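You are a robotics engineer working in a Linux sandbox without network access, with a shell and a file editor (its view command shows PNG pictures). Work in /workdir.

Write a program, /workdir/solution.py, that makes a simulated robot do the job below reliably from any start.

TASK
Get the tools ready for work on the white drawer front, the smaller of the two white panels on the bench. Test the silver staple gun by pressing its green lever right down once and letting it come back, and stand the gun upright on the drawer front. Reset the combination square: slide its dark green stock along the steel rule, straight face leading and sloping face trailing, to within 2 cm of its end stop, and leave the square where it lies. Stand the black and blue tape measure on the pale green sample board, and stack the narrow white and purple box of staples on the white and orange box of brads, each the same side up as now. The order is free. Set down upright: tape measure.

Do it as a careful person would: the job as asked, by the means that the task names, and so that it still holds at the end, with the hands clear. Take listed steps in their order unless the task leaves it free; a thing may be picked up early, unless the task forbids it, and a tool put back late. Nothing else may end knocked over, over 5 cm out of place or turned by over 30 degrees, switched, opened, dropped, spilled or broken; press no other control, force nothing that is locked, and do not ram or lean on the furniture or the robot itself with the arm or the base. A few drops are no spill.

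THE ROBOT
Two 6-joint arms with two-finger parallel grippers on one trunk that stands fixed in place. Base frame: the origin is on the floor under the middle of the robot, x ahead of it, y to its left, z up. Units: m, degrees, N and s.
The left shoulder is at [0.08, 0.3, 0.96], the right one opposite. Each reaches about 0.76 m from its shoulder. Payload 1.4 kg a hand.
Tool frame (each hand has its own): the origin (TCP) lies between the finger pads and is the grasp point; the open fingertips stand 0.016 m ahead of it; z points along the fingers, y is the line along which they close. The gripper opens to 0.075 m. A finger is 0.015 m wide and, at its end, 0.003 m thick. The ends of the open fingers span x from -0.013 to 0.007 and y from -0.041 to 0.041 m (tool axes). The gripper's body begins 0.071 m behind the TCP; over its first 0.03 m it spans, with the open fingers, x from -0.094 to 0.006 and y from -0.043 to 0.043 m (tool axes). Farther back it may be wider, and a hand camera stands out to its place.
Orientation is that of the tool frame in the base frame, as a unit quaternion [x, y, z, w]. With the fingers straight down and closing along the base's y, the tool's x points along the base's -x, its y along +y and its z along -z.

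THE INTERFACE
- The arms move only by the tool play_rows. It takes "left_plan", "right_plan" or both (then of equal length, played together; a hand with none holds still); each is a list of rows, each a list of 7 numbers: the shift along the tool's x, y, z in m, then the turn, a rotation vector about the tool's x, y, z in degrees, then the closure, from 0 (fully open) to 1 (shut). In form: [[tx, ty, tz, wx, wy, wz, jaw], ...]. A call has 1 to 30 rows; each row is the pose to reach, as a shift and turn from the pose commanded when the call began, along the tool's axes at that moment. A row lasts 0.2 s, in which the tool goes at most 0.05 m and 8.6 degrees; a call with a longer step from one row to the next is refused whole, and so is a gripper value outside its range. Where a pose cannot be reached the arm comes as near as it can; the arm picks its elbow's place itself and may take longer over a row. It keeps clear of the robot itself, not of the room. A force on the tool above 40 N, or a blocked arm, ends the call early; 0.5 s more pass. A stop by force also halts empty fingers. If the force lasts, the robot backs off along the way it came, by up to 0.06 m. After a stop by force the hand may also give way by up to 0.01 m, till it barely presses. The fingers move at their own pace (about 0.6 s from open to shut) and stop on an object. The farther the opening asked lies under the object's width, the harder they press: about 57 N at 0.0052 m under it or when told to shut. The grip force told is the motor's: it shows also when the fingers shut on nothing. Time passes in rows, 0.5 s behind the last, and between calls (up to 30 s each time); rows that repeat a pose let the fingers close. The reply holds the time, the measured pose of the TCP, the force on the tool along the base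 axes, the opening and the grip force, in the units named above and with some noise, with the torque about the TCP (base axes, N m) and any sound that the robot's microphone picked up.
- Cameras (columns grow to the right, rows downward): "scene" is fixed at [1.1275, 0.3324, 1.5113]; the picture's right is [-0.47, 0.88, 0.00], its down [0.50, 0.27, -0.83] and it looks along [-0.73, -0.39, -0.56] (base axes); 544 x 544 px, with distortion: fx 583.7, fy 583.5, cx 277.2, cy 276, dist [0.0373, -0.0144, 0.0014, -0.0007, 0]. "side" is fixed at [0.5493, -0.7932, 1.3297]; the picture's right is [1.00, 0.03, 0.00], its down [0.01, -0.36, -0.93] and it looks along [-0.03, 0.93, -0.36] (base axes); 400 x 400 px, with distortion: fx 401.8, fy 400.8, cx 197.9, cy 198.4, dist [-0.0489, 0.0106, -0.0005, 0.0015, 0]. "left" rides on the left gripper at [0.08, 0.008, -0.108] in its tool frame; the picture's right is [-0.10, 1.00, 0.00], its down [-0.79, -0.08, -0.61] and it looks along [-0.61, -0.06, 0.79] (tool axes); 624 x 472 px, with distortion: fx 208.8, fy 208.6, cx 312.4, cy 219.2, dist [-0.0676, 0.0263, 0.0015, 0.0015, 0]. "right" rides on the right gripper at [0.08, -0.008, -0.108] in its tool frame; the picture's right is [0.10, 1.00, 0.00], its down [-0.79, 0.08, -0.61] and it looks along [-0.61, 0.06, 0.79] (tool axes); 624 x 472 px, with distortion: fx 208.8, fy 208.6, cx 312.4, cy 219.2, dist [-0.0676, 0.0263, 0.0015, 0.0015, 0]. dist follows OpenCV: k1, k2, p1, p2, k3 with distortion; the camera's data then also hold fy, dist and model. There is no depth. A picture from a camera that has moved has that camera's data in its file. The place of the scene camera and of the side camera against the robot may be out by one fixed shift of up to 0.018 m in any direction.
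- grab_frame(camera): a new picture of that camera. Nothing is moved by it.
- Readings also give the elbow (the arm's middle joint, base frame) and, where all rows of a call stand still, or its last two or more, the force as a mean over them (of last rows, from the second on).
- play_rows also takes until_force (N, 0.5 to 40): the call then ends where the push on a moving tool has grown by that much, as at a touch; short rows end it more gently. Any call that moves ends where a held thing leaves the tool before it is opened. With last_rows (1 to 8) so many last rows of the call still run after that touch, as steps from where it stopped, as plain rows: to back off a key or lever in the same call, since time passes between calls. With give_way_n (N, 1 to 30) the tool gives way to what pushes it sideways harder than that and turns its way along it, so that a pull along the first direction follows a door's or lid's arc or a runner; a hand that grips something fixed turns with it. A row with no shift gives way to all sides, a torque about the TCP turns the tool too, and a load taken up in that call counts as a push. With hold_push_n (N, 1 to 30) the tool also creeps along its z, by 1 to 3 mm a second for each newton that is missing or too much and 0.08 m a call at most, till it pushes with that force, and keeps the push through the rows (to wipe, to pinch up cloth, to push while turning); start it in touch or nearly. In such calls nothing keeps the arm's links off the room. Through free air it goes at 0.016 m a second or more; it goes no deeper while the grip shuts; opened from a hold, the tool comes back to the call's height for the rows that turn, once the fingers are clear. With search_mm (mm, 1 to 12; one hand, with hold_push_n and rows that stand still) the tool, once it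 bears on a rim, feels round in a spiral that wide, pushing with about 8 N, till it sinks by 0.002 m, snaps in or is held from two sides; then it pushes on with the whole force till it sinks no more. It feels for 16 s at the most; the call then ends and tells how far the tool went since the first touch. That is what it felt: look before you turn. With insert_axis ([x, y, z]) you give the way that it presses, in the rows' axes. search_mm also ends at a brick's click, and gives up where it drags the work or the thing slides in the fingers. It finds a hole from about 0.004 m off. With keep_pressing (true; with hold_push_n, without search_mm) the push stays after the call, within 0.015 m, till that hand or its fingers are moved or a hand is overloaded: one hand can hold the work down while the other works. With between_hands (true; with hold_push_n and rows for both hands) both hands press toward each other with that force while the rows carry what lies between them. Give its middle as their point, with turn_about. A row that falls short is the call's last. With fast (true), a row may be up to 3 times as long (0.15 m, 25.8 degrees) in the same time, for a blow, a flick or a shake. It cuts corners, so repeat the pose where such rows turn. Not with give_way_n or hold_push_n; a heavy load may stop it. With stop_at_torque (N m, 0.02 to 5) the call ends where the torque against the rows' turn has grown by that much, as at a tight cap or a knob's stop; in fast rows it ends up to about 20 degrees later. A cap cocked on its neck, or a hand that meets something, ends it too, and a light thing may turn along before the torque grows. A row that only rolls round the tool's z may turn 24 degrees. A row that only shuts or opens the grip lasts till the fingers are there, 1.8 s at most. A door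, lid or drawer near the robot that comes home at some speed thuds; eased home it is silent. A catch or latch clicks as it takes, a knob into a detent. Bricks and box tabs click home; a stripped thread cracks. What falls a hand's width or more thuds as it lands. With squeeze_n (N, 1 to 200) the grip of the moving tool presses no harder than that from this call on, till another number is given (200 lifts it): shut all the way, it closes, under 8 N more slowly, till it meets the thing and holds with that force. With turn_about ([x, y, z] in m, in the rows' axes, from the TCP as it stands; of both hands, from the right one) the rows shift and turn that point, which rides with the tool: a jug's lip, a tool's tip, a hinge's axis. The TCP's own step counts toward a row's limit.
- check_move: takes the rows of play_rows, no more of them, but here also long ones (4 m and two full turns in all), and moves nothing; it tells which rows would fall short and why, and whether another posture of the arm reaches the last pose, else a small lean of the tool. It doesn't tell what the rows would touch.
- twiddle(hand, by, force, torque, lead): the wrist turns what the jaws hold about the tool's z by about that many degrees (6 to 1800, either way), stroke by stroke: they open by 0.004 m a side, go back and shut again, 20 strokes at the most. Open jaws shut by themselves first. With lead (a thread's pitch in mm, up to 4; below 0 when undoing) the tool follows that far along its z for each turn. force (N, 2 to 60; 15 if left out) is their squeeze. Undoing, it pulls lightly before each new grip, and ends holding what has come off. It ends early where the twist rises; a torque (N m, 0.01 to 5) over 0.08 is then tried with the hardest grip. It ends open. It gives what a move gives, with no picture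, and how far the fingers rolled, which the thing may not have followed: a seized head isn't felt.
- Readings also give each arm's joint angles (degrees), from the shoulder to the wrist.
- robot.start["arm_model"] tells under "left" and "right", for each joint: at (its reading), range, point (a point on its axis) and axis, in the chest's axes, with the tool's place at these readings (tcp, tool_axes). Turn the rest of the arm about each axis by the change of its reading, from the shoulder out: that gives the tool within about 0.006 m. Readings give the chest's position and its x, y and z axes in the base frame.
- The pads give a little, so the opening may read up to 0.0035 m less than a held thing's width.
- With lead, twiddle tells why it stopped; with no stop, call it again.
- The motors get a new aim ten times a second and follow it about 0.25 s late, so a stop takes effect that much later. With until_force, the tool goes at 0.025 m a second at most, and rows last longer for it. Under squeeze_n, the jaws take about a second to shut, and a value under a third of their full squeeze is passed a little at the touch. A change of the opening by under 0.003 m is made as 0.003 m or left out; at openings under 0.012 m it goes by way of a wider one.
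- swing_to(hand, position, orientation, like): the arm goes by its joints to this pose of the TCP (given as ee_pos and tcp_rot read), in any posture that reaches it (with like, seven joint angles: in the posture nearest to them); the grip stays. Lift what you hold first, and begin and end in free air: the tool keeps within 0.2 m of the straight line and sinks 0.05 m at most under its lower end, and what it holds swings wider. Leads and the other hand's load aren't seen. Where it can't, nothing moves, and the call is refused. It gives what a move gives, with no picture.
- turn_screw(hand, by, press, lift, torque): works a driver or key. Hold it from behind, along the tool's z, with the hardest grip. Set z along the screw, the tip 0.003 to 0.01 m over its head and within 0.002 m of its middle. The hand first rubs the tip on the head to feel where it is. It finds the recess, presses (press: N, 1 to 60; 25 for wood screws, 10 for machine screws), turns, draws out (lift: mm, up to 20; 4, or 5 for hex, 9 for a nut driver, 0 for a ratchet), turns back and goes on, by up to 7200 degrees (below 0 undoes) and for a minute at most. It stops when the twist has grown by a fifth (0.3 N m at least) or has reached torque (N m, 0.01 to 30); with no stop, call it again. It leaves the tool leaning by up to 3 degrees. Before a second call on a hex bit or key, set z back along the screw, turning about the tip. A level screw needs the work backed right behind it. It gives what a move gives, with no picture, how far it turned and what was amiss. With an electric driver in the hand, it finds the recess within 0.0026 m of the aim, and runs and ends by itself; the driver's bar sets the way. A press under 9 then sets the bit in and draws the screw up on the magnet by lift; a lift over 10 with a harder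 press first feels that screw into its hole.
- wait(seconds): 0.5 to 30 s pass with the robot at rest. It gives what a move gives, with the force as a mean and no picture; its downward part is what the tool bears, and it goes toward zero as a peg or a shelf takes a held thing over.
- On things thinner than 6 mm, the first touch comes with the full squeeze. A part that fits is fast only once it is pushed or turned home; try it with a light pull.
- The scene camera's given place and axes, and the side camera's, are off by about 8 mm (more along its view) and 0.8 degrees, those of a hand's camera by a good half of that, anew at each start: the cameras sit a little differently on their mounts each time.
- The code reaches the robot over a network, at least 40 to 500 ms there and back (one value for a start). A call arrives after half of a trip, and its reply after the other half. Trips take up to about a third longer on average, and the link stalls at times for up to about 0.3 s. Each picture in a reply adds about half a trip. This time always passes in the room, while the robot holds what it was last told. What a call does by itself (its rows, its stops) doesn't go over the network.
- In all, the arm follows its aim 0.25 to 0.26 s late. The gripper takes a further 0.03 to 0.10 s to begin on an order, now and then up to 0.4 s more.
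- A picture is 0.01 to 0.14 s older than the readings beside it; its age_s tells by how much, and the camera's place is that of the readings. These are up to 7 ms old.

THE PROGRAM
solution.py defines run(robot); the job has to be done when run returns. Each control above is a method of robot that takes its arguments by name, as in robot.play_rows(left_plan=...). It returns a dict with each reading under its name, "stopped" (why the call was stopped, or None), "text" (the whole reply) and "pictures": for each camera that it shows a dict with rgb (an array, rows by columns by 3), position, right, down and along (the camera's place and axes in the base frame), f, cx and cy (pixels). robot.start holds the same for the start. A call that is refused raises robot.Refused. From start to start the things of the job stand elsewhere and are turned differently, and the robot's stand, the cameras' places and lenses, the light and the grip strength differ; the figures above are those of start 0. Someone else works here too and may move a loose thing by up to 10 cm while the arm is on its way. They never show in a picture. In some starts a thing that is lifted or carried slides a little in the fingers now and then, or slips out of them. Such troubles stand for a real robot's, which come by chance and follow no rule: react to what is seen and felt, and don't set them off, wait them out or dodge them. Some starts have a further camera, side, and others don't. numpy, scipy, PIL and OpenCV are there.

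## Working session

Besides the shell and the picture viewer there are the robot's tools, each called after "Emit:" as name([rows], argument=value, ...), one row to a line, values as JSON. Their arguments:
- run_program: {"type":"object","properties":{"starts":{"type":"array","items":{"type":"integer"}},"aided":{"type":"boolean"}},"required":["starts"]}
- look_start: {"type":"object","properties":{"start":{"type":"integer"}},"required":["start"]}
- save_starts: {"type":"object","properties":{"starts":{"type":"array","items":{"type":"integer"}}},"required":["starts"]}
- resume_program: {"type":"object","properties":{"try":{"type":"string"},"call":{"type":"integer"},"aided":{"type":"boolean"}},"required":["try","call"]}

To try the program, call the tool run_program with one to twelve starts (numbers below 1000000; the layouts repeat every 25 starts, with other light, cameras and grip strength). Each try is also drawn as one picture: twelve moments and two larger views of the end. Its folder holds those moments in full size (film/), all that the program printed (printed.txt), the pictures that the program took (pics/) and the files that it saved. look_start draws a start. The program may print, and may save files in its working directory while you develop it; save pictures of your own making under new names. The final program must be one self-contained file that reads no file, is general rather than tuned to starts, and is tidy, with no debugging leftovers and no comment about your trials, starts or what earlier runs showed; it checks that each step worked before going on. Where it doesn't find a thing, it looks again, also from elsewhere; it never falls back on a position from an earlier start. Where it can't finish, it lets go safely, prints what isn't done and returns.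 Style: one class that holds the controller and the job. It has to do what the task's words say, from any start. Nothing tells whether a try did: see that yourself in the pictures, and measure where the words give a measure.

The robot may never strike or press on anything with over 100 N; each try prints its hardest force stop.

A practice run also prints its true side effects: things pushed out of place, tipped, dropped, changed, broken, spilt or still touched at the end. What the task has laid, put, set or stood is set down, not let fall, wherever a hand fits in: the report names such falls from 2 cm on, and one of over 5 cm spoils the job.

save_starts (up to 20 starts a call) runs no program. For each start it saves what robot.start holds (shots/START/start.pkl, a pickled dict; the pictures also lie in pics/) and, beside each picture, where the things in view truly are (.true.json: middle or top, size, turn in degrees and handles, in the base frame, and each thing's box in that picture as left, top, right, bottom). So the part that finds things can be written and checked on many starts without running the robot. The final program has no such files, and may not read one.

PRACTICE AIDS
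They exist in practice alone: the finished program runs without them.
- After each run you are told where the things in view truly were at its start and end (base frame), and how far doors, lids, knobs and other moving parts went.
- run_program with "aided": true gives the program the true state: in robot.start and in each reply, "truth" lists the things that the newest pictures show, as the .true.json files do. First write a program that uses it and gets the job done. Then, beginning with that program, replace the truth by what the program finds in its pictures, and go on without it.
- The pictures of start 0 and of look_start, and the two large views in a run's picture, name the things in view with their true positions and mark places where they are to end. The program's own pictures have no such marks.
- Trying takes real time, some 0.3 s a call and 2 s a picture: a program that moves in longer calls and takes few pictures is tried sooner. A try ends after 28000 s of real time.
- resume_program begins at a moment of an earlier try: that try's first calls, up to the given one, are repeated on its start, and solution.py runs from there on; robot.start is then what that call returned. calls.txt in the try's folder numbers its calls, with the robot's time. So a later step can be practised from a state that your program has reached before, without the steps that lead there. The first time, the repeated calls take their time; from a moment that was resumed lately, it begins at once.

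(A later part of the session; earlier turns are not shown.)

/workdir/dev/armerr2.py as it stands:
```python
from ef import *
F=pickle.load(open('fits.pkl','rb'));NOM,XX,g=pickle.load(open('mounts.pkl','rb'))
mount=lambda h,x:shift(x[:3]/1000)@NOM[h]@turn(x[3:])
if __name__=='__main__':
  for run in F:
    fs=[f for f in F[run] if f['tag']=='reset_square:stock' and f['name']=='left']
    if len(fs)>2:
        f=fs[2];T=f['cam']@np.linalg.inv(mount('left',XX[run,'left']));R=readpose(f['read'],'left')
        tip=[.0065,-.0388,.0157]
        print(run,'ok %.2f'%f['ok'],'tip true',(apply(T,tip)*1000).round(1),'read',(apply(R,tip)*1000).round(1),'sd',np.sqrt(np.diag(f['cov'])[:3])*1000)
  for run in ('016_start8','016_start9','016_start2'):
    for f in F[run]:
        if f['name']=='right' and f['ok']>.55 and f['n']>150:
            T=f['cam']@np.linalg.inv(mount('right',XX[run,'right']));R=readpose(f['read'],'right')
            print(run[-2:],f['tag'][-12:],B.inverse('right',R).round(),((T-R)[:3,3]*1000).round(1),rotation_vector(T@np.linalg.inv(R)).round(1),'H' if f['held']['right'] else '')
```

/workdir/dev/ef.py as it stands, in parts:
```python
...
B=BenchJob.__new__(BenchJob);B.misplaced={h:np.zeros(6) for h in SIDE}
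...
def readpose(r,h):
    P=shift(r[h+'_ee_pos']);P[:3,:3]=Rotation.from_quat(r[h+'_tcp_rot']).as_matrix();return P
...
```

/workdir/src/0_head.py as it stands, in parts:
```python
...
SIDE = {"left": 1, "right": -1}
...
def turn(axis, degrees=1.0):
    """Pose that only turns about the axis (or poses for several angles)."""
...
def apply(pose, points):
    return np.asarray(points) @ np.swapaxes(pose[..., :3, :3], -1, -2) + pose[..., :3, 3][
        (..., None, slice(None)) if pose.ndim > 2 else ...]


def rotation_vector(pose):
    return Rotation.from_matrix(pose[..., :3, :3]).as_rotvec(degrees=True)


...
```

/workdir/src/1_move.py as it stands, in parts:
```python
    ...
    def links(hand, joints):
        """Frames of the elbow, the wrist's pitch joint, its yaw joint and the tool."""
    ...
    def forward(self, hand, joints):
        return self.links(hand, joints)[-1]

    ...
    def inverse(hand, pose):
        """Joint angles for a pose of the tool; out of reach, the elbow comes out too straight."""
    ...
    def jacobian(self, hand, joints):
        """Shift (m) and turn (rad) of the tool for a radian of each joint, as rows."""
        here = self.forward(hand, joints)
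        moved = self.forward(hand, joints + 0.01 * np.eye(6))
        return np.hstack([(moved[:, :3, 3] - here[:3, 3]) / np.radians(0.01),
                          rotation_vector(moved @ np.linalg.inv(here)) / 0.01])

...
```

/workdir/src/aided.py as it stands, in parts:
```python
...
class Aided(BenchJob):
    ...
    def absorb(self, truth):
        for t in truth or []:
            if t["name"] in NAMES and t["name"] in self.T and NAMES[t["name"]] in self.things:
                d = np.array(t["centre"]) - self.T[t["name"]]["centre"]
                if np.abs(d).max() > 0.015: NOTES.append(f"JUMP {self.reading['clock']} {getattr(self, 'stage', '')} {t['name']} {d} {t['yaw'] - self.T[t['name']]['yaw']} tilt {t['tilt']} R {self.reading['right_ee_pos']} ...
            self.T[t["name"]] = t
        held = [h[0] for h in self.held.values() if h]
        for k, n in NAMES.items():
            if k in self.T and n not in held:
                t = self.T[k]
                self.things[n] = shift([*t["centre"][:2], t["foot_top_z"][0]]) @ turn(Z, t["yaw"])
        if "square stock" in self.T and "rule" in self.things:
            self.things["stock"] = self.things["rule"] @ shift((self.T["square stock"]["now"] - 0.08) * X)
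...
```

```bash
cd /workdir/dev; cat > armerr3.py <<'E'
from armerr2 import *
def vec(A,Bm): return np.r_[A[:3,3]-Bm[:3,3],np.radians(rotation_vector(A@np.linalg.inv(Bm)))]
def cross(v): return np.array([[0,-v[2],v[1]],[v[2],0,-v[0]],[-v[1],v[0],0]])
def basis(h,q):
    T=B.forward(h,q);p=T[:3,3];J=B.jacobian(h,q);R=T[:3,:3];o=np.array([.06,.3*SIDE[h],.96]);e,pi,ya,_=B.links(h,q)
    out=dict(joint=J*np.radians(1))
    out['baseT']=np.c_[np.eye(3),np.zeros((3,3))]/1000
    out['baseR']=np.c_[np.cross(np.eye(3),p-o),np.eye(3)][:2]*np.radians(1)
    out['toolT']=np.c_[R.T,np.zeros((3,3))]/1000
    out['toolR']=np.c_[np.zeros((3,3)),R.T][:2]*np.radians(1)
    out['worldR']=np.c_[np.zeros((3,3)),np.eye(3)]*np.radians(1)
    sh=o+.02*apply(turn(Z,q[0]),X);d=[e[:3,3]-sh,pi[:3,3]-e[:3,3],ya[:3,3]-pi[:3,3]]
    out['links']=np.array([np.r_[v/np.linalg.norm(v),0,0,0] for v in d])/1000
    out['gain']=J*np.radians(q-[0,30,70,60,0,0])[:,None]/100
    w=ya[:3,3]+.06*R[:,2];tq=np.array([J[j,3:]@np.cross(w-pt,-Z) for j,pt in((1,sh),(2,e[:3,3]),(3,pi[:3,3]))])
    out['sag']=J[1:4]*np.radians((tq-[.35,.25,0])/[.3,.3,.13])[:,None]
    return out
DS={}
for run in F:
    for h in SIDE:
        D=[]
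        for f in F[run]:
            if f['name']!=h or f['ok']<.62 or f['n']<170 or f['held'][h]: continue
            if h=='left' and f['tag']=='reset_square:stock' and f['read']['left_ee_pos'][2]<.915: continue
            if h=='right' and f['tag']=='reset_square:stock': continue
            T=f['cam']@np.linalg.inv(mount(h,XX[run,h]-[-1.2,0,3.6,0,0,0]));R=readpose(f['read'],h);q=B.inverse(h,R)
            A=np.eye(6);A[:3,3:]=-cross(T[:3,3]-f['cam'][:3,3])
            D.append((vec(T,R),A@f['cov']@A.T,basis(h,q),q,f['tag']))
        if len(D)>5: DS[run,h]=D
def evidence(sig,noise,jn,report=False):
    tot=0;E=[]
    for key,D in DS.items():
        y=np.concatenate([d[0] for d in D]);Bs=np.hstack([np.vstack([d[2][k]*np.reshape(s,(-1,1)) for k,s in sig.items()]) for d in D])
        C=Bs.T@Bs
        for i,d in enumerate(D): C[6*i:6*i+6,6*i:6*i+6]+=d[1]+np.diag([noise[0]/1000]*3+[np.radians(noise[1])]*3)**2+(d[2]['joint']*np.reshape(jn,(-1,1))).T@(d[2]['joint']*np.reshape(jn,(-1,1)))
        Ci=np.linalg.inv(C);tot+=y@Ci@y+np.linalg.slogdet(C)[1]
        if report:
            tr=np.repeat([d[4].startswith('survey') for d in D],6)
            if tr.any():
                e=(y-C[:,tr]@np.linalg.solve(C[tr][:,tr],y[tr])).reshape(-1,6);E+=[(d[4].split(':')[0],v) for d,v in zip(D,e)]
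    if report:
        for t in sorted({e[0] for e in E}):
            v=np.array([e[1] for e in E if e[0]==t])*([1000]*3+[57.3]*3);print('   ',t,len(v),'mean',v.mean(0).round(1),'rms',np.sqrt((v**2).mean(0)).round(1))
    return tot
from scipy.optimize import minimize
for fam in (['joint'],['joint','baseT'],['joint','toolT'],['joint','baseT','toolT'],['joint','baseT','toolT','toolR'],['joint','baseT','toolT','links'],['joint','baseT','toolT','sag'],['joint','baseT','toolT','gain'],['joint','baseT','toolT','baseR'],['joint','baseT','toolT','worldR']):
    f=lambda x,r=False:evidence(dict(zip(fam,np.exp(x[5:]))),np.exp(x[:2]),np.exp(x[[2,2,2,3,3,4]]),r)
    o=minimize(f,np.r_[-.5,-2,-2,-2,-2,np.zeros(len(fam))],method='L-BFGS-B',options=dict(maxiter=15));print(fam,round(o.fun),np.exp(o.x))
    if fam in(['joint'],['joint','baseT','toolT']): f(o.x,True)
E
time python armerr3.py
```

```text
['joint'] -14309 [2.14 0.17 0.07 0.14 0.01 2.07]
    failed 6 mean [ 0.9 -0.6  0.5 -0.2 -0.3 -0.1] rms [2.5 2.4 3.4 0.3 0.4 0.1]
    reset_square 39 mean [ 0.7 -1.7 -3.5  0.  -0.2 -0. ] rms [2.4 4.3 4.8 0.3 0.4 0.3]
    stack_boxes 49 mean [ 0.7 -1.8 -3.4 -0.1 -0.1 -0. ] rms [2.2 2.7 4.7 0.5 0.3 0.2]
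    stand_gun 1 mean [ 3.5 -0.1 -3.9 -0.9  0.  -0.1] rms [3.5 0.1 3.9 0.9 0.  0.1]
    stand_tape 42 mean [ 0.9 -1.7 -1.9  0.1 -0.1 -0.1] rms [1.6 2.8 2.9 0.3 0.4 0.2]
    survey0 17 mean [ 0. -0.  0.  0. -0.  0.] rms [0. 0. 0. 0. 0. 0.]
    survey1 18 mean [ 0.  0. -0.  0. -0. -0.] rms [0. 0. 0. 0. 0. 0.]
    survey2 18 mean [-0. -0. -0.  0. -0.  0.] rms [0. 0. 0. 0. 0. 0.]
    test_gun 48 mean [-1.1 -3.7 -2.8  0.1 -0.2 -0.2] rms [2.2 4.4 3.4 0.2 0.3 0.2]
['joint', 'baseT'] -15094 [0.81 0.13 0.08 0.18 0.01 1.31 4.91]
['joint', 'toolT'] -14309 [2.16 0.17 0.07 0.14 0.02 2.07 0.24]
['joint', 'baseT', 'toolT'] -15097 [0.79 0.13 0.08 0.18 0.02 1.3  4.93 0.27]
    failed 6 mean [ 1.1 -0.  -0.2 -0.2 -0.3 -0.1] rms [1.7 1.4 1.8 0.3 0.4 0.1]
    reset_square 39 mean [ 0.5 -1.  -2.4 -0.1 -0.1 -0. ] rms [1.8 3.2 2.8 0.3 0.3 0.3]
    stack_boxes 49 mean [ 0.1 -1.7 -2.6 -0.2 -0.1  0. ] rms [1.8 2.7 2.9 0.5 0.2 0.3]
    stand_gun 1 mean [ 3.1  0.5 -3.1 -0.2  0.1  0.2] rms [3.1 0.5 3.1 0.2 0.1 0.2]
    stand_tape 42 mean [ 0.2 -1.8 -1.6 -0.1 -0.  -0. ] rms [1.2 2.8 2.2 0.3 0.4 0.2]
    survey0 17 mean [ 0. -0.  0.  0. -0. -0.] rms [0. 0. 0. 0. 0. 0.]
    survey1 18 mean [-0. -0.  0.  0.  0. -0.] rms [0. 0. 0. 0. 0. 0.]
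    survey2 18 mean [ 0.  0. -0. -0. -0. -0.] rms [0. 0. 0. 0. 0. 0.]
    test_gun 48 mean [ 0.4 -2.3 -1.7 -0.1 -0.2 -0.2] rms [1.2 2.7 1.9 0.3 0.3 0.2]
['joint', 'baseT', 'toolT', 'toolR'] -15137 [0.81 0.11 0.08 0.18 0.05 1.32 5.03 0.33 0.14]
['joint', 'baseT', 'toolT', 'links'] -15110 [0.68 0.13 0.09 0.19 0.02 1.31 4.94 0.3  1.36]
['joint', 'baseT', 'toolT', 'sag'] -15135 [0.78 0.13 0.07 0.17 0.02 1.28 4.8  0.29 0.4 ]
['joint', 'baseT', 'toolT', 'gain'] -15126 [0.79 0.12 0.06 0.19 0.02 1.3  5.05 0.37 0.32]
['joint', 'baseT', 'toolT', 'baseR'] -15272 [0.9  0.12 0.05 0.12 0.03 1.31 4.66 0.36 0.53]
['joint', 'baseT', 'toolT', 'worldR'] -15254 [0.91 0.11 0.06 0.12 0.03 1.29 4.56 0.48 0.56]
real	0m24.522s
user	0m47.531s
sys	0m0.182s
```

```bash
cd /workdir; ls; ls src dev runs; wc -l src/*; cat src/0_head.py
```

```text
build.sh
dev
pics
runs
shots
solution.py
src
start0
view
dev:
a8.py
armerr.py
armerr2.py
armerr3.py
base.py
cam.py
e1.py
e2.py
e3.py
e4.py
e5.py
e6.py
e7.py
e8.py
edgestat.py
ef.py
fake.py
fing.py
fing2.py
fitall.py
fitk.py
fits.pkl
g1.py
geo.py
geo2.py
geo3.py
kin0.py
logs.py
mont.py
mounts.pkl
s2.py
scenecams.pkl
summ.py
t_ik.py

runs:
003_start0
004_start0
005_start0
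006_start0
007_start0
008_start0
009_start0
010_start3
010_start7
011_start3
011_start7
012_start12
012_start3
013_start0
014_start0
015_start0
015_start7
016_start1
016_start13
016_start15
016_start18
016_start19
016_start2
016_start20
016_start3
016_start4
016_start5
016_start8
016_start9

src:
0_head.py
1_move.py
3_job.py
aided.py
  119 src/0_head.py
  266 src/1_move.py
  276 src/3_job.py
   77 src/aided.py
  738 total
"""Gets the tools on the bench ready for work.

The robot tests the staple gun and stands it on the drawer front, stands the tape measure on the
sample board, stacks the staples on the brads and resets the combination square.

Poses are 4 x 4 matrices in the base frame, lengths are in metres and angles in degrees.  A thing's
own frame has its origin in the middle of its underside and its x axis along its length.
"""
from itertools import product

import cv2
import numpy as np
from scipy.spatial.transform import Rotation

X, Y, Z = np.eye(3)

# The arms.  Joints: base, shoulder, elbow, wrist pitch, wrist yaw, roll.
SIDE = {"left": 1, "right": -1}
LOWEST = np.array([-90, -60, 29, -86.5, -85, -116])
HIGHEST = np.array([90, 116, 168, 86.5, 85, 116])
STIFFNESS = np.radians([80, 80, 80, 10, 10, 10])  # N m per degree
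FRICTION = np.array([0.15, 0.65, 0.45, 0.3, 0.25, 0.2])  # dead band of each joint
DITHER = np.array([0.35, 1.1, -0.95, 0.6, 0.45, 0.45])
PARKED = np.array([0.0, -5, 80, 84, 0, 0])
LEANS = np.array(sorted(np.arange(-30.0, 75), key=lambda lean: abs(lean - 0.1)))
WIDEST = 0.075
FINGERTIP = 0.016

# The things.
BENCH = 0.88
WEIGHT = {"gun": 8.0, "tape": 2.5, "staples": 3.0}
LEVER_HEIGHT, LEVER_PIVOT, LEVER_TRAVEL = 0.093, -0.040, 18.0
GUN_BALANCE = -0.010
RECESS_FLOOR = 0.011
THICKNESS = {"gun": 0.009, "tape": 0.032, "staples": 0.040}
# Ways to take a thing across its width: height of the fingertips, opening, and how awkward it is.
GRIPS = {"tape": [(0.020, 0.070, 0), (0.030, 0.070, 0.5), (0.020, 0.054, 1), (0.030, 0.054, 1.5)],
         "staples": [(0.005, 0.070, 0), (0.009, 0.070, 0.5), (0.005, 0.057, 1), (0.009, 0.057, 1.5)]}
# Boxes that hold each thing, as x, y and z ranges in millimetres.
SOLIDS = {
    "gun": [(-85, 85, -14, 14, 0, 42), (-85, -43, -13, 13, 42, 100), (-43, 86, -11, 11, 88, 98)],
    "board": [(-110, 110, -65, 65, 0, 12)],
    "front": [(-225, 225, -75, 75, 0, 19)],
    "rule": [(-150, 150, -12, 12, 0, 3)],
    "stock": [(-30, 28, -12, 12, 0, 10), (-40, 20, 12, 50, 0, 22), (-40, -10, 50, 100, 0, 15)],
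    "tape": [(-36, 34, -17, 17, 0, 48), (-29, 29, -16, 16, 48, 59), (-20, 20, -16, 16, 59, 67)],
    "staples": [(-50, 50, -20, 20, 0, 25)],
    "brads": [(-42.5, 42.5, -27.5, 27.5, 0, 30)],
}


def shift(vector):
    """Pose that only moves by the vector (or poses for several vectors)."""
    vector = np.asarray(vector, float)
    pose = np.tile(np.eye(4), vector.shape[:-1] + (1, 1))
    pose[..., :3, 3] = vector
    return pose


def turn(axis, degrees=1.0):
    """Pose that only turns about the axis (or poses for several angles)."""
    vector = np.asarray(degrees, float)[..., None] * axis
    pose = np.tile(np.eye(4), vector.shape[:-1] + (1, 1))
    matrices = Rotation.from_rotvec(vector.reshape(-1, 3), degrees=True).as_matrix()
    pose[..., :3, :3] = matrices.reshape(vector.shape[:-1] + (3, 3))
    return pose


def apply(pose, points):
    return np.asarray(points) @ np.swapaxes(pose[..., :3, :3], -1, -2) + pose[..., :3, 3][
        (..., None, slice(None)) if pose.ndim > 2 else ...]


def rotation_vector(pose):
    return Rotation.from_matrix(pose[..., :3, :3]).as_rotvec(degrees=True)


def heading(pose):
    return np.degrees(np.arctan2(pose[..., 1, 0], pose[..., 0, 0]))


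def wrap(degrees, period=360):
    return (degrees + period / 2) % period - period / 2


def tool_pose(position, pointing, closing):
    """Pose of a hand from the way its fingers point and the line along which they close."""
    z = np.asarray(pointing, float) / np.linalg.norm(pointing)
    y = closing - z * (z @ closing)
    y /= np.linalg.norm(y)
    pose = shift(position)
    pose[:3, :3] = np.stack([np.cross(y, z), y, z], 1)
    return pose


def blend(start, end, parts):
    """Poses at the given parts of the straight way from one pose to another."""
    parts = np.asarray(parts, float)
    poses = start @ turn(rotation_vector(np.linalg.inv(start) @ end), parts)
    poses[..., :3, 3] = start[:3, 3] + parts[..., None] * (end[:3, 3] - start[:3, 3])
    return poses


class BenchJob:
    """The controller of the two arms, their eyes, and the job."""

    def __init__(self, robot):
        self.robot = robot
        self.reading = robot.start
        self.aim = {hand: self.read_pose(hand) for hand in SIDE}  # what the motors were told
        self.goal = {hand: self.read_joints(hand) for hand in SIDE}  # where the joints should be
        self.slack = {hand: np.zeros(6) for hand in SIDE}
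        self.sag = {hand: np.zeros(6) for hand in SIDE}
        self.push = {hand: np.zeros(6) for hand in SIDE}  # force and torque the hand exerts
        self.opening = {hand: WIDEST for hand in SIDE}
        self.misplaced = {hand: np.zeros(6) for hand in SIDE}  # true pose against the read one
        self.held = {hand: None for hand in SIDE}  # name and pose in the hand
        self.things = {}
        self.sounds = ""
```

```bash
cd /workdir; cat src/1_move.py
```

```text
    # ---------------------------------------------------------------- kinematics

    @staticmethod
    def links(hand, joints):
        """Frames of the elbow, the wrist's pitch joint, its yaw joint and the tool."""
        q = np.moveaxis(np.asarray(joints, float), -1, 0)
        elbow = (shift([0.06, 0.3 * SIDE[hand], 0.96]) @ turn(Z, q[0]) @ shift(0.02 * X)
                 @ turn(Y, q[1]) @ shift(0.264 * Z))
        pitch = elbow @ turn(Y, q[2] - 90) @ shift([0.245, 0, 0.06])
        yaw = pitch @ turn(Y, q[3]) @ shift(0.074 * X)
        tool = yaw @ turn(Z, q[4]) @ turn(Y, 90) @ turn(Z, q[5]) @ shift([0.044, 0, 0.1663])
        return elbow, pitch, yaw, tool

    def forward(self, hand, joints):
        return self.links(hand, joints)[-1]

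    @staticmethod
    def inverse(hand, pose):
        """Joint angles for a pose of the tool; out of reach, the elbow comes out too straight."""
        x, y, z, tip = np.moveaxis(pose[..., :3, :], -1, 0)
        wrist = tip - 0.1663 * z - 0.044 * x - [0.06, 0.3 * SIDE[hand], 0.96]
        base = np.arctan2(wrist[..., 1], wrist[..., 0])
        cos, sin = np.cos(base), np.sin(base)
        pitch = np.arctan2(-z[..., 2], z[..., 0] * cos + z[..., 1] * sin)
        yaw = np.arcsin(np.clip(z[..., 1] * cos - z[..., 0] * sin, -1, 1))
        out = np.hypot(wrist[..., 0], wrist[..., 1]) - 0.02 - 0.074 * np.cos(pitch)
        up = wrist[..., 2] + 0.074 * np.sin(pitch)
        span, upper, lower = np.hypot(out, up), 0.264, np.hypot(0.245, 0.06)
        rise = np.arccos(np.clip((upper**2 + span**2 - lower**2) / (2 * upper * span), -1, 1))
        bend = np.arccos(np.clip((upper**2 + lower**2 - span**2) / (2 * upper * lower), -1, 1))
        shoulder = np.pi / 2 - np.arctan2(up, out) - rise
        elbow = np.pi - bend + np.arctan2(0.06, 0.245)
        top = np.stack([np.sin(pitch) * cos, np.sin(pitch) * sin, np.cos(pitch)], -1)
        roll = np.arctan2((y * top).sum(-1), -(x * top).sum(-1))
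        joints = [base, shoulder, elbow, pitch - shoulder - elbow + np.pi / 2, yaw, roll]
        return np.degrees(np.stack(joints, -1))

    @staticmethod
    def room(joints):
        """Degrees left to the nearest joint limit; below zero the posture can't be taken."""
        return np.minimum(joints - LOWEST, HIGHEST - joints).min(-1)

    def jacobian(self, hand, joints):
        """Shift (m) and turn (rad) of the tool for a radian of each joint, as rows."""
        here = self.forward(hand, joints)
        moved = self.forward(hand, joints + 0.01 * np.eye(6))
        return np.hstack([(moved[:, :3, 3] - here[:3, 3]) / np.radians(0.01),
                          rotation_vector(moved @ np.linalg.inv(here)) / 0.01])

    def read_pose(self, hand):
        pose = shift(self.reading[hand + "_ee_pos"])
        pose[:3, :3] = Rotation.from_quat(self.reading[hand + "_tcp_rot"]).as_matrix()
        return pose

    def read_joints(self, hand):
        return self.inverse(hand, self.read_pose(hand))

    @staticmethod
    def displace(pose, change):
        """The pose shifted by change[:3] and turned on the spot by change[3:]."""
        moved = turn(change[3:]) @ pose
        moved[..., :3, 3] = pose[..., :3, 3] + change[:3]
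        return moved

    def true_pose(self, hand):
        return self.displace(self.read_pose(hand), self.misplaced[hand])

    def reach(self, hand, poses, margin=0.5):
        """Joint angles for poses, leaning the hand outward where it must, and by how much."""
        poses = np.reshape(poses, (-1, 1, 4, 4))
        out = poses[:, 0, :3, 3] - [0.06, 0.3 * SIDE[hand], 0]
        across = np.cross(out, Z) / np.hypot(out[:, :1], out[:, 1:2])
        leaning = turn(across[:, None], np.tile(LEANS, (len(poses), 1))) @ poses
        leaning[..., :3, 3] = poses[..., :3, 3]
        joints = self.inverse(hand, leaning)
        possible = self.room(joints * [1, 1, 1, 1, 1, 0]) > margin
        first = possible.argmax(1)
        return joints[np.arange(len(poses)), first], np.where(possible.any(1), abs(LEANS[first]), np.inf)

    def joints_for(self, hand, pose):
        """Joint readings at which the hand truly is at the pose, or leans as little as it can."""
        (joints,), (lean,) = self.reach(hand, self.displace(pose, -self.misplaced[hand]))
        if lean == np.inf:
            raise RuntimeError(f"the {hand} hand can't reach {pose[:3, 3].round(2)}")
        return joints.clip(LOWEST + 0.5, HIGHEST - 0.5)

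    # ---------------------------------------------------------------- keeping clear

    def arm_balls(self, hand, joints, opening):
        """Balls that fill the hand and the forearm: their centres and their radii."""
        half = opening / 2
        balls = []
        for z, back, thick in ((13, 0, 4), (2, -8, 8), (-10, -16, 12), (-25, -29, 17),
                               (-42, -46, 23), (-60, -80, 28)):
            radius = min(thick / 2, 6)
            for x in np.linspace(min(back + radius, 6 - radius), 6 - radius, 2 - back // 25):
                for y in {radius, thick - radius}:
                    balls += [(x, side * (y + 1000 * half), z, radius) for side in (-1, 1)]
        wide = max(43, 1000 * half + 28) - 10
        balls += [(x, y, z, 10) for x in (-84, -58, -30, -4) for z in (-80, -94)
                  for y in np.linspace(-wide, wide, 4)]
        balls += [(-44, 0, z, 34) for z in (-125, -150, -180)]
        balls += [(x, 0, -122, 12) for x in (0, 22, 44, 66)] + [(88, 8 * SIDE[hand], -118, 19)]
        balls = np.array(balls) / 1000
        elbow, pitch, _, tool = self.links(hand, joints)
        parts = np.linspace(0, 1, 6)[:, None]
        forearm = pitch[..., None, :3, 3] * (1 - parts) + elbow[..., None, :3, 3] * parts
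        centres = apply(self.displace(tool, self.misplaced[hand]), balls[:, :3])
        return np.concatenate([centres, forearm], -2), np.r_[balls[:, 3], [0.042] * len(parts)]

    def gap_to_things(self, centres, radii, ignore=()):
        """Least distance of a set of balls (or of each of several sets) from the things."""
        gap = centres[..., 2] - BENCH if "bench" not in ignore else np.ones(centres.shape[:-1])
        for name, pose in self.things.items():
            if name in ignore:
                continue
            local = (centres - pose[:3, 3]) @ pose[:3, :3]
            for solid in np.array(SOLIDS[name]) / 1000:
                outside = np.maximum(solid[::2] - local, local - solid[1::2]).clip(0)
                gap = np.minimum(gap, np.sqrt((outside**2).sum(-1)))
        return (gap - radii).min(-1)

    def clearance(self, hand, joints, opening, ignore=(), other=None):
        """Least distance of the arm from the things and from the other arm, for each posture."""
        centres, radii = self.arm_balls(hand, joints, opening)
        partner = "left" if hand == "right" else "right"
        others, sizes = self.arm_balls(partner, self.goal[partner] if other is None else other,
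                                       self.opening[partner])
        apart = np.linalg.norm(centres[..., ::3, None, :] - others[::3], axis=-1)
        apart = (apart - radii[::3, None] - sizes[::3]).min((-1, -2))
        return np.minimum(self.gap_to_things(centres, radii, ignore), apart - 0.02)

    # ---------------------------------------------------------------- moving

    def send(self, hand, aims, **options):
        """Plays joint aims as rows; raises where the arm was stopped."""
        aims = self.forward(hand, np.clip(aims, LOWEST - [0, 0, 6, 0.7, 0, 0], HIGHEST + 0.7))
        poses, last = [], self.aim[hand]
        for aim in aims:
            step = np.linalg.inv(last) @ aim
            parts = int(max(np.linalg.norm(step[:3, 3]) / 0.048,
                            np.linalg.norm(rotation_vector(step)) / 8.3)) + 1
            poses.extend(blend(last, aim, np.arange(1, parts + 1) / parts))
            last = aim
        jaw = float(np.clip(1 - self.opening[hand] / WIDEST, 0, 1))
        self.sounds = ""
        while poses:
            steps = np.linalg.inv(self.aim[hand]) @ np.array(poses[:30])
            turns = rotation_vector(steps)
            too_far = np.flatnonzero(np.linalg.norm(turns, axis=1) > 160)
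            count = too_far[0] if len(too_far) else len(steps)
            rows = np.c_[steps[:, :3, 3], turns, np.full(len(steps), jaw)][:count]
            self.reading = self.robot.play_rows(**{hand + "_plan": rows.tolist()}, **options)
            self.aim[hand], poses = poses[count - 1], poses[count:]
            self.sounds += " ".join(line for line in self.reading["text"].splitlines()
                                    if line.startswith("heard"))
            if self.reading["stopped"]:
                self.goal[hand] = self.read_joints(hand)
                self.aim[hand] = self.read_pose(hand)
                raise RuntimeError(self.reading["stopped"])

    def give(self, hand, joints, push):
        """How far the soft joints give way when the hand exerts a force and torque."""
        return self.jacobian(hand, joints) @ push / STIFFNESS if np.any(push) else np.zeros(6)

    def aims_along(self, hand, path, speed, push=None, count=None):
        """Joint aims that follow a path smoothly and make up for the joints' friction and give.

        The force and torque that the hand exerts change evenly to `push` on the way.
        """
        path = np.vstack([self.goal[hand], path])
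        poses = self.forward(hand, path)
        steps = np.linalg.inv(poses[:-1]) @ poses[1:]
        lengths = np.maximum(np.linalg.norm(steps[:, :3, 3], axis=1),
                             0.005 * np.abs(np.diff(path, axis=0)).max(1))
        way = np.r_[0, np.cumsum(lengths + 1e-9)]
        start = self.push[hand]
        push = start if push is None else np.asarray(push, float)
        count = count or 2 + int(max(way[-1] / (0.2 * speed), np.linalg.norm((push - start)[:3]) / 2))
        aims = []
        for time in np.arange(1, count + 1) / count:
            part = time - 0.09 * np.sin(2 * np.pi * time)
            joints = np.array([np.interp(part * way[-1], way, column) for column in path.T])
            self.slack[hand] = np.clip(self.slack[hand] + 3 * (joints - self.goal[hand]),
                                       -FRICTION, FRICTION)
            self.goal[hand] = joints
            aims.append(joints + self.slack[hand] + self.sag[hand]
                        + self.give(hand, joints, start + part * (push - start)))
        self.push[hand] = push
        return aims

    def drive(self, hand, path, speed=0.15, push=None, **options):
        aims = self.aims_along(hand, path, speed, push)
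        self.send(hand, aims + aims[-1:], **options)

    def line(self, hand, poses):
        """Joint path that takes the tool along straight lines through true poses."""
        last = self.displace(self.forward(hand, self.goal[hand]), self.misplaced[hand])
        path = []
        for pose in np.reshape(poses, (-1, 4, 4)):
            path += [self.joints_for(hand, part) for part in blend(last, pose, np.arange(1, 7) / 6)]
            last = pose
        return path

    def glide(self, hand, poses, speed=0.06, **options):
        self.drive(hand, self.line(hand, poses), speed, **options)

    def settle(self, hand, within=0.002):
        """Shakes the joints out of their dead band until the tool rests where it should."""
        goal = self.goal[hand]
        wanted = self.forward(hand, goal)[:3, 3]
        for attempt in range(3):
            if np.linalg.norm(self.read_pose(hand)[:3, 3] - wanted) < within:
                return
            if attempt:
                self.sag[hand] = np.clip(self.sag[hand] + goal - self.read_joints(hand), -2, 2)
            middle = goal + self.sag[hand] + self.give(hand, goal, self.push[hand])
            self.slack[hand] = np.zeros(6)
            swings = np.repeat([1, -0.85, 0.7, -0.55, 0.4, -0.2, 0], 2)[:-1]
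            self.send(hand, middle + swings[:, None] * DITHER)

    def grip(self, hand, opening):
        """Opens or shuts the fingers on the spot and returns how far apart they come to rest."""
        self.opening[hand] = opening
        self.send(hand, [self.inverse(hand, self.aim[hand])] * 4)
        return self.reading[hand + "_width"]

    def travel(self, hand, joints):
        """Takes an empty hand to a posture by the shortest way that keeps clear of everything."""
        def above(posture, back, up):
            pose = self.displace(self.forward(hand, posture), self.misplaced[hand])
            return self.joints_for(hand, shift(up * Z) @ pose @ shift(-back * Z))

        def detours(posture):
            found = [[]]
            for back, up in ((0, 0.04), (0.04, 0.02), (0, 0.09), (0.05, 0.09), (0, 0.15)):
                try:
                    found.append([above(posture, back, up)])
                except RuntimeError:
                    pass
            return found

        start = self.goal[hand]
        opening = max(self.opening[hand], self.reading[hand + "_width"])
        ends = self.clearance(hand, np.array([start, joints]), opening)
        folded = np.r_[(start[0] + joints[0]) / 2, -10, 85, 60, 0, (start[5] + joints[5]) / 2]
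        routes = [np.array([start] + first + middle + last + [joints]) for first in detours(start)
                  for last in detours(joints) for middle in ([], [folded])]
        routes.sort(key=lambda route: np.abs(np.diff(route, axis=0)).max(1).sum())
        best, least = None, -1.0
        for route in routes:
            path = np.vstack([np.linspace(a, b, int(np.abs(b - a).max() / 3) + 2)
                              for a, b in zip(route, route[1:])])
            tips = self.forward(hand, path)[:, :3, 3]
            wanted = np.minimum(0.03, np.minimum(
                *(end + 0.25 * np.linalg.norm(tips - tip, axis=1) - 0.002
                  for end, tip in zip(ends, tips[[0, -1]]))))
            spare = (self.clearance(hand, path, opening) - wanted).min()
            if spare > least:
                best, least = path, spare
            if spare > 0:
                break
        if least < -0.015:
            raise RuntimeError(f"the {hand} hand finds no free way")
        self.drive(hand, best, 0.14)
```

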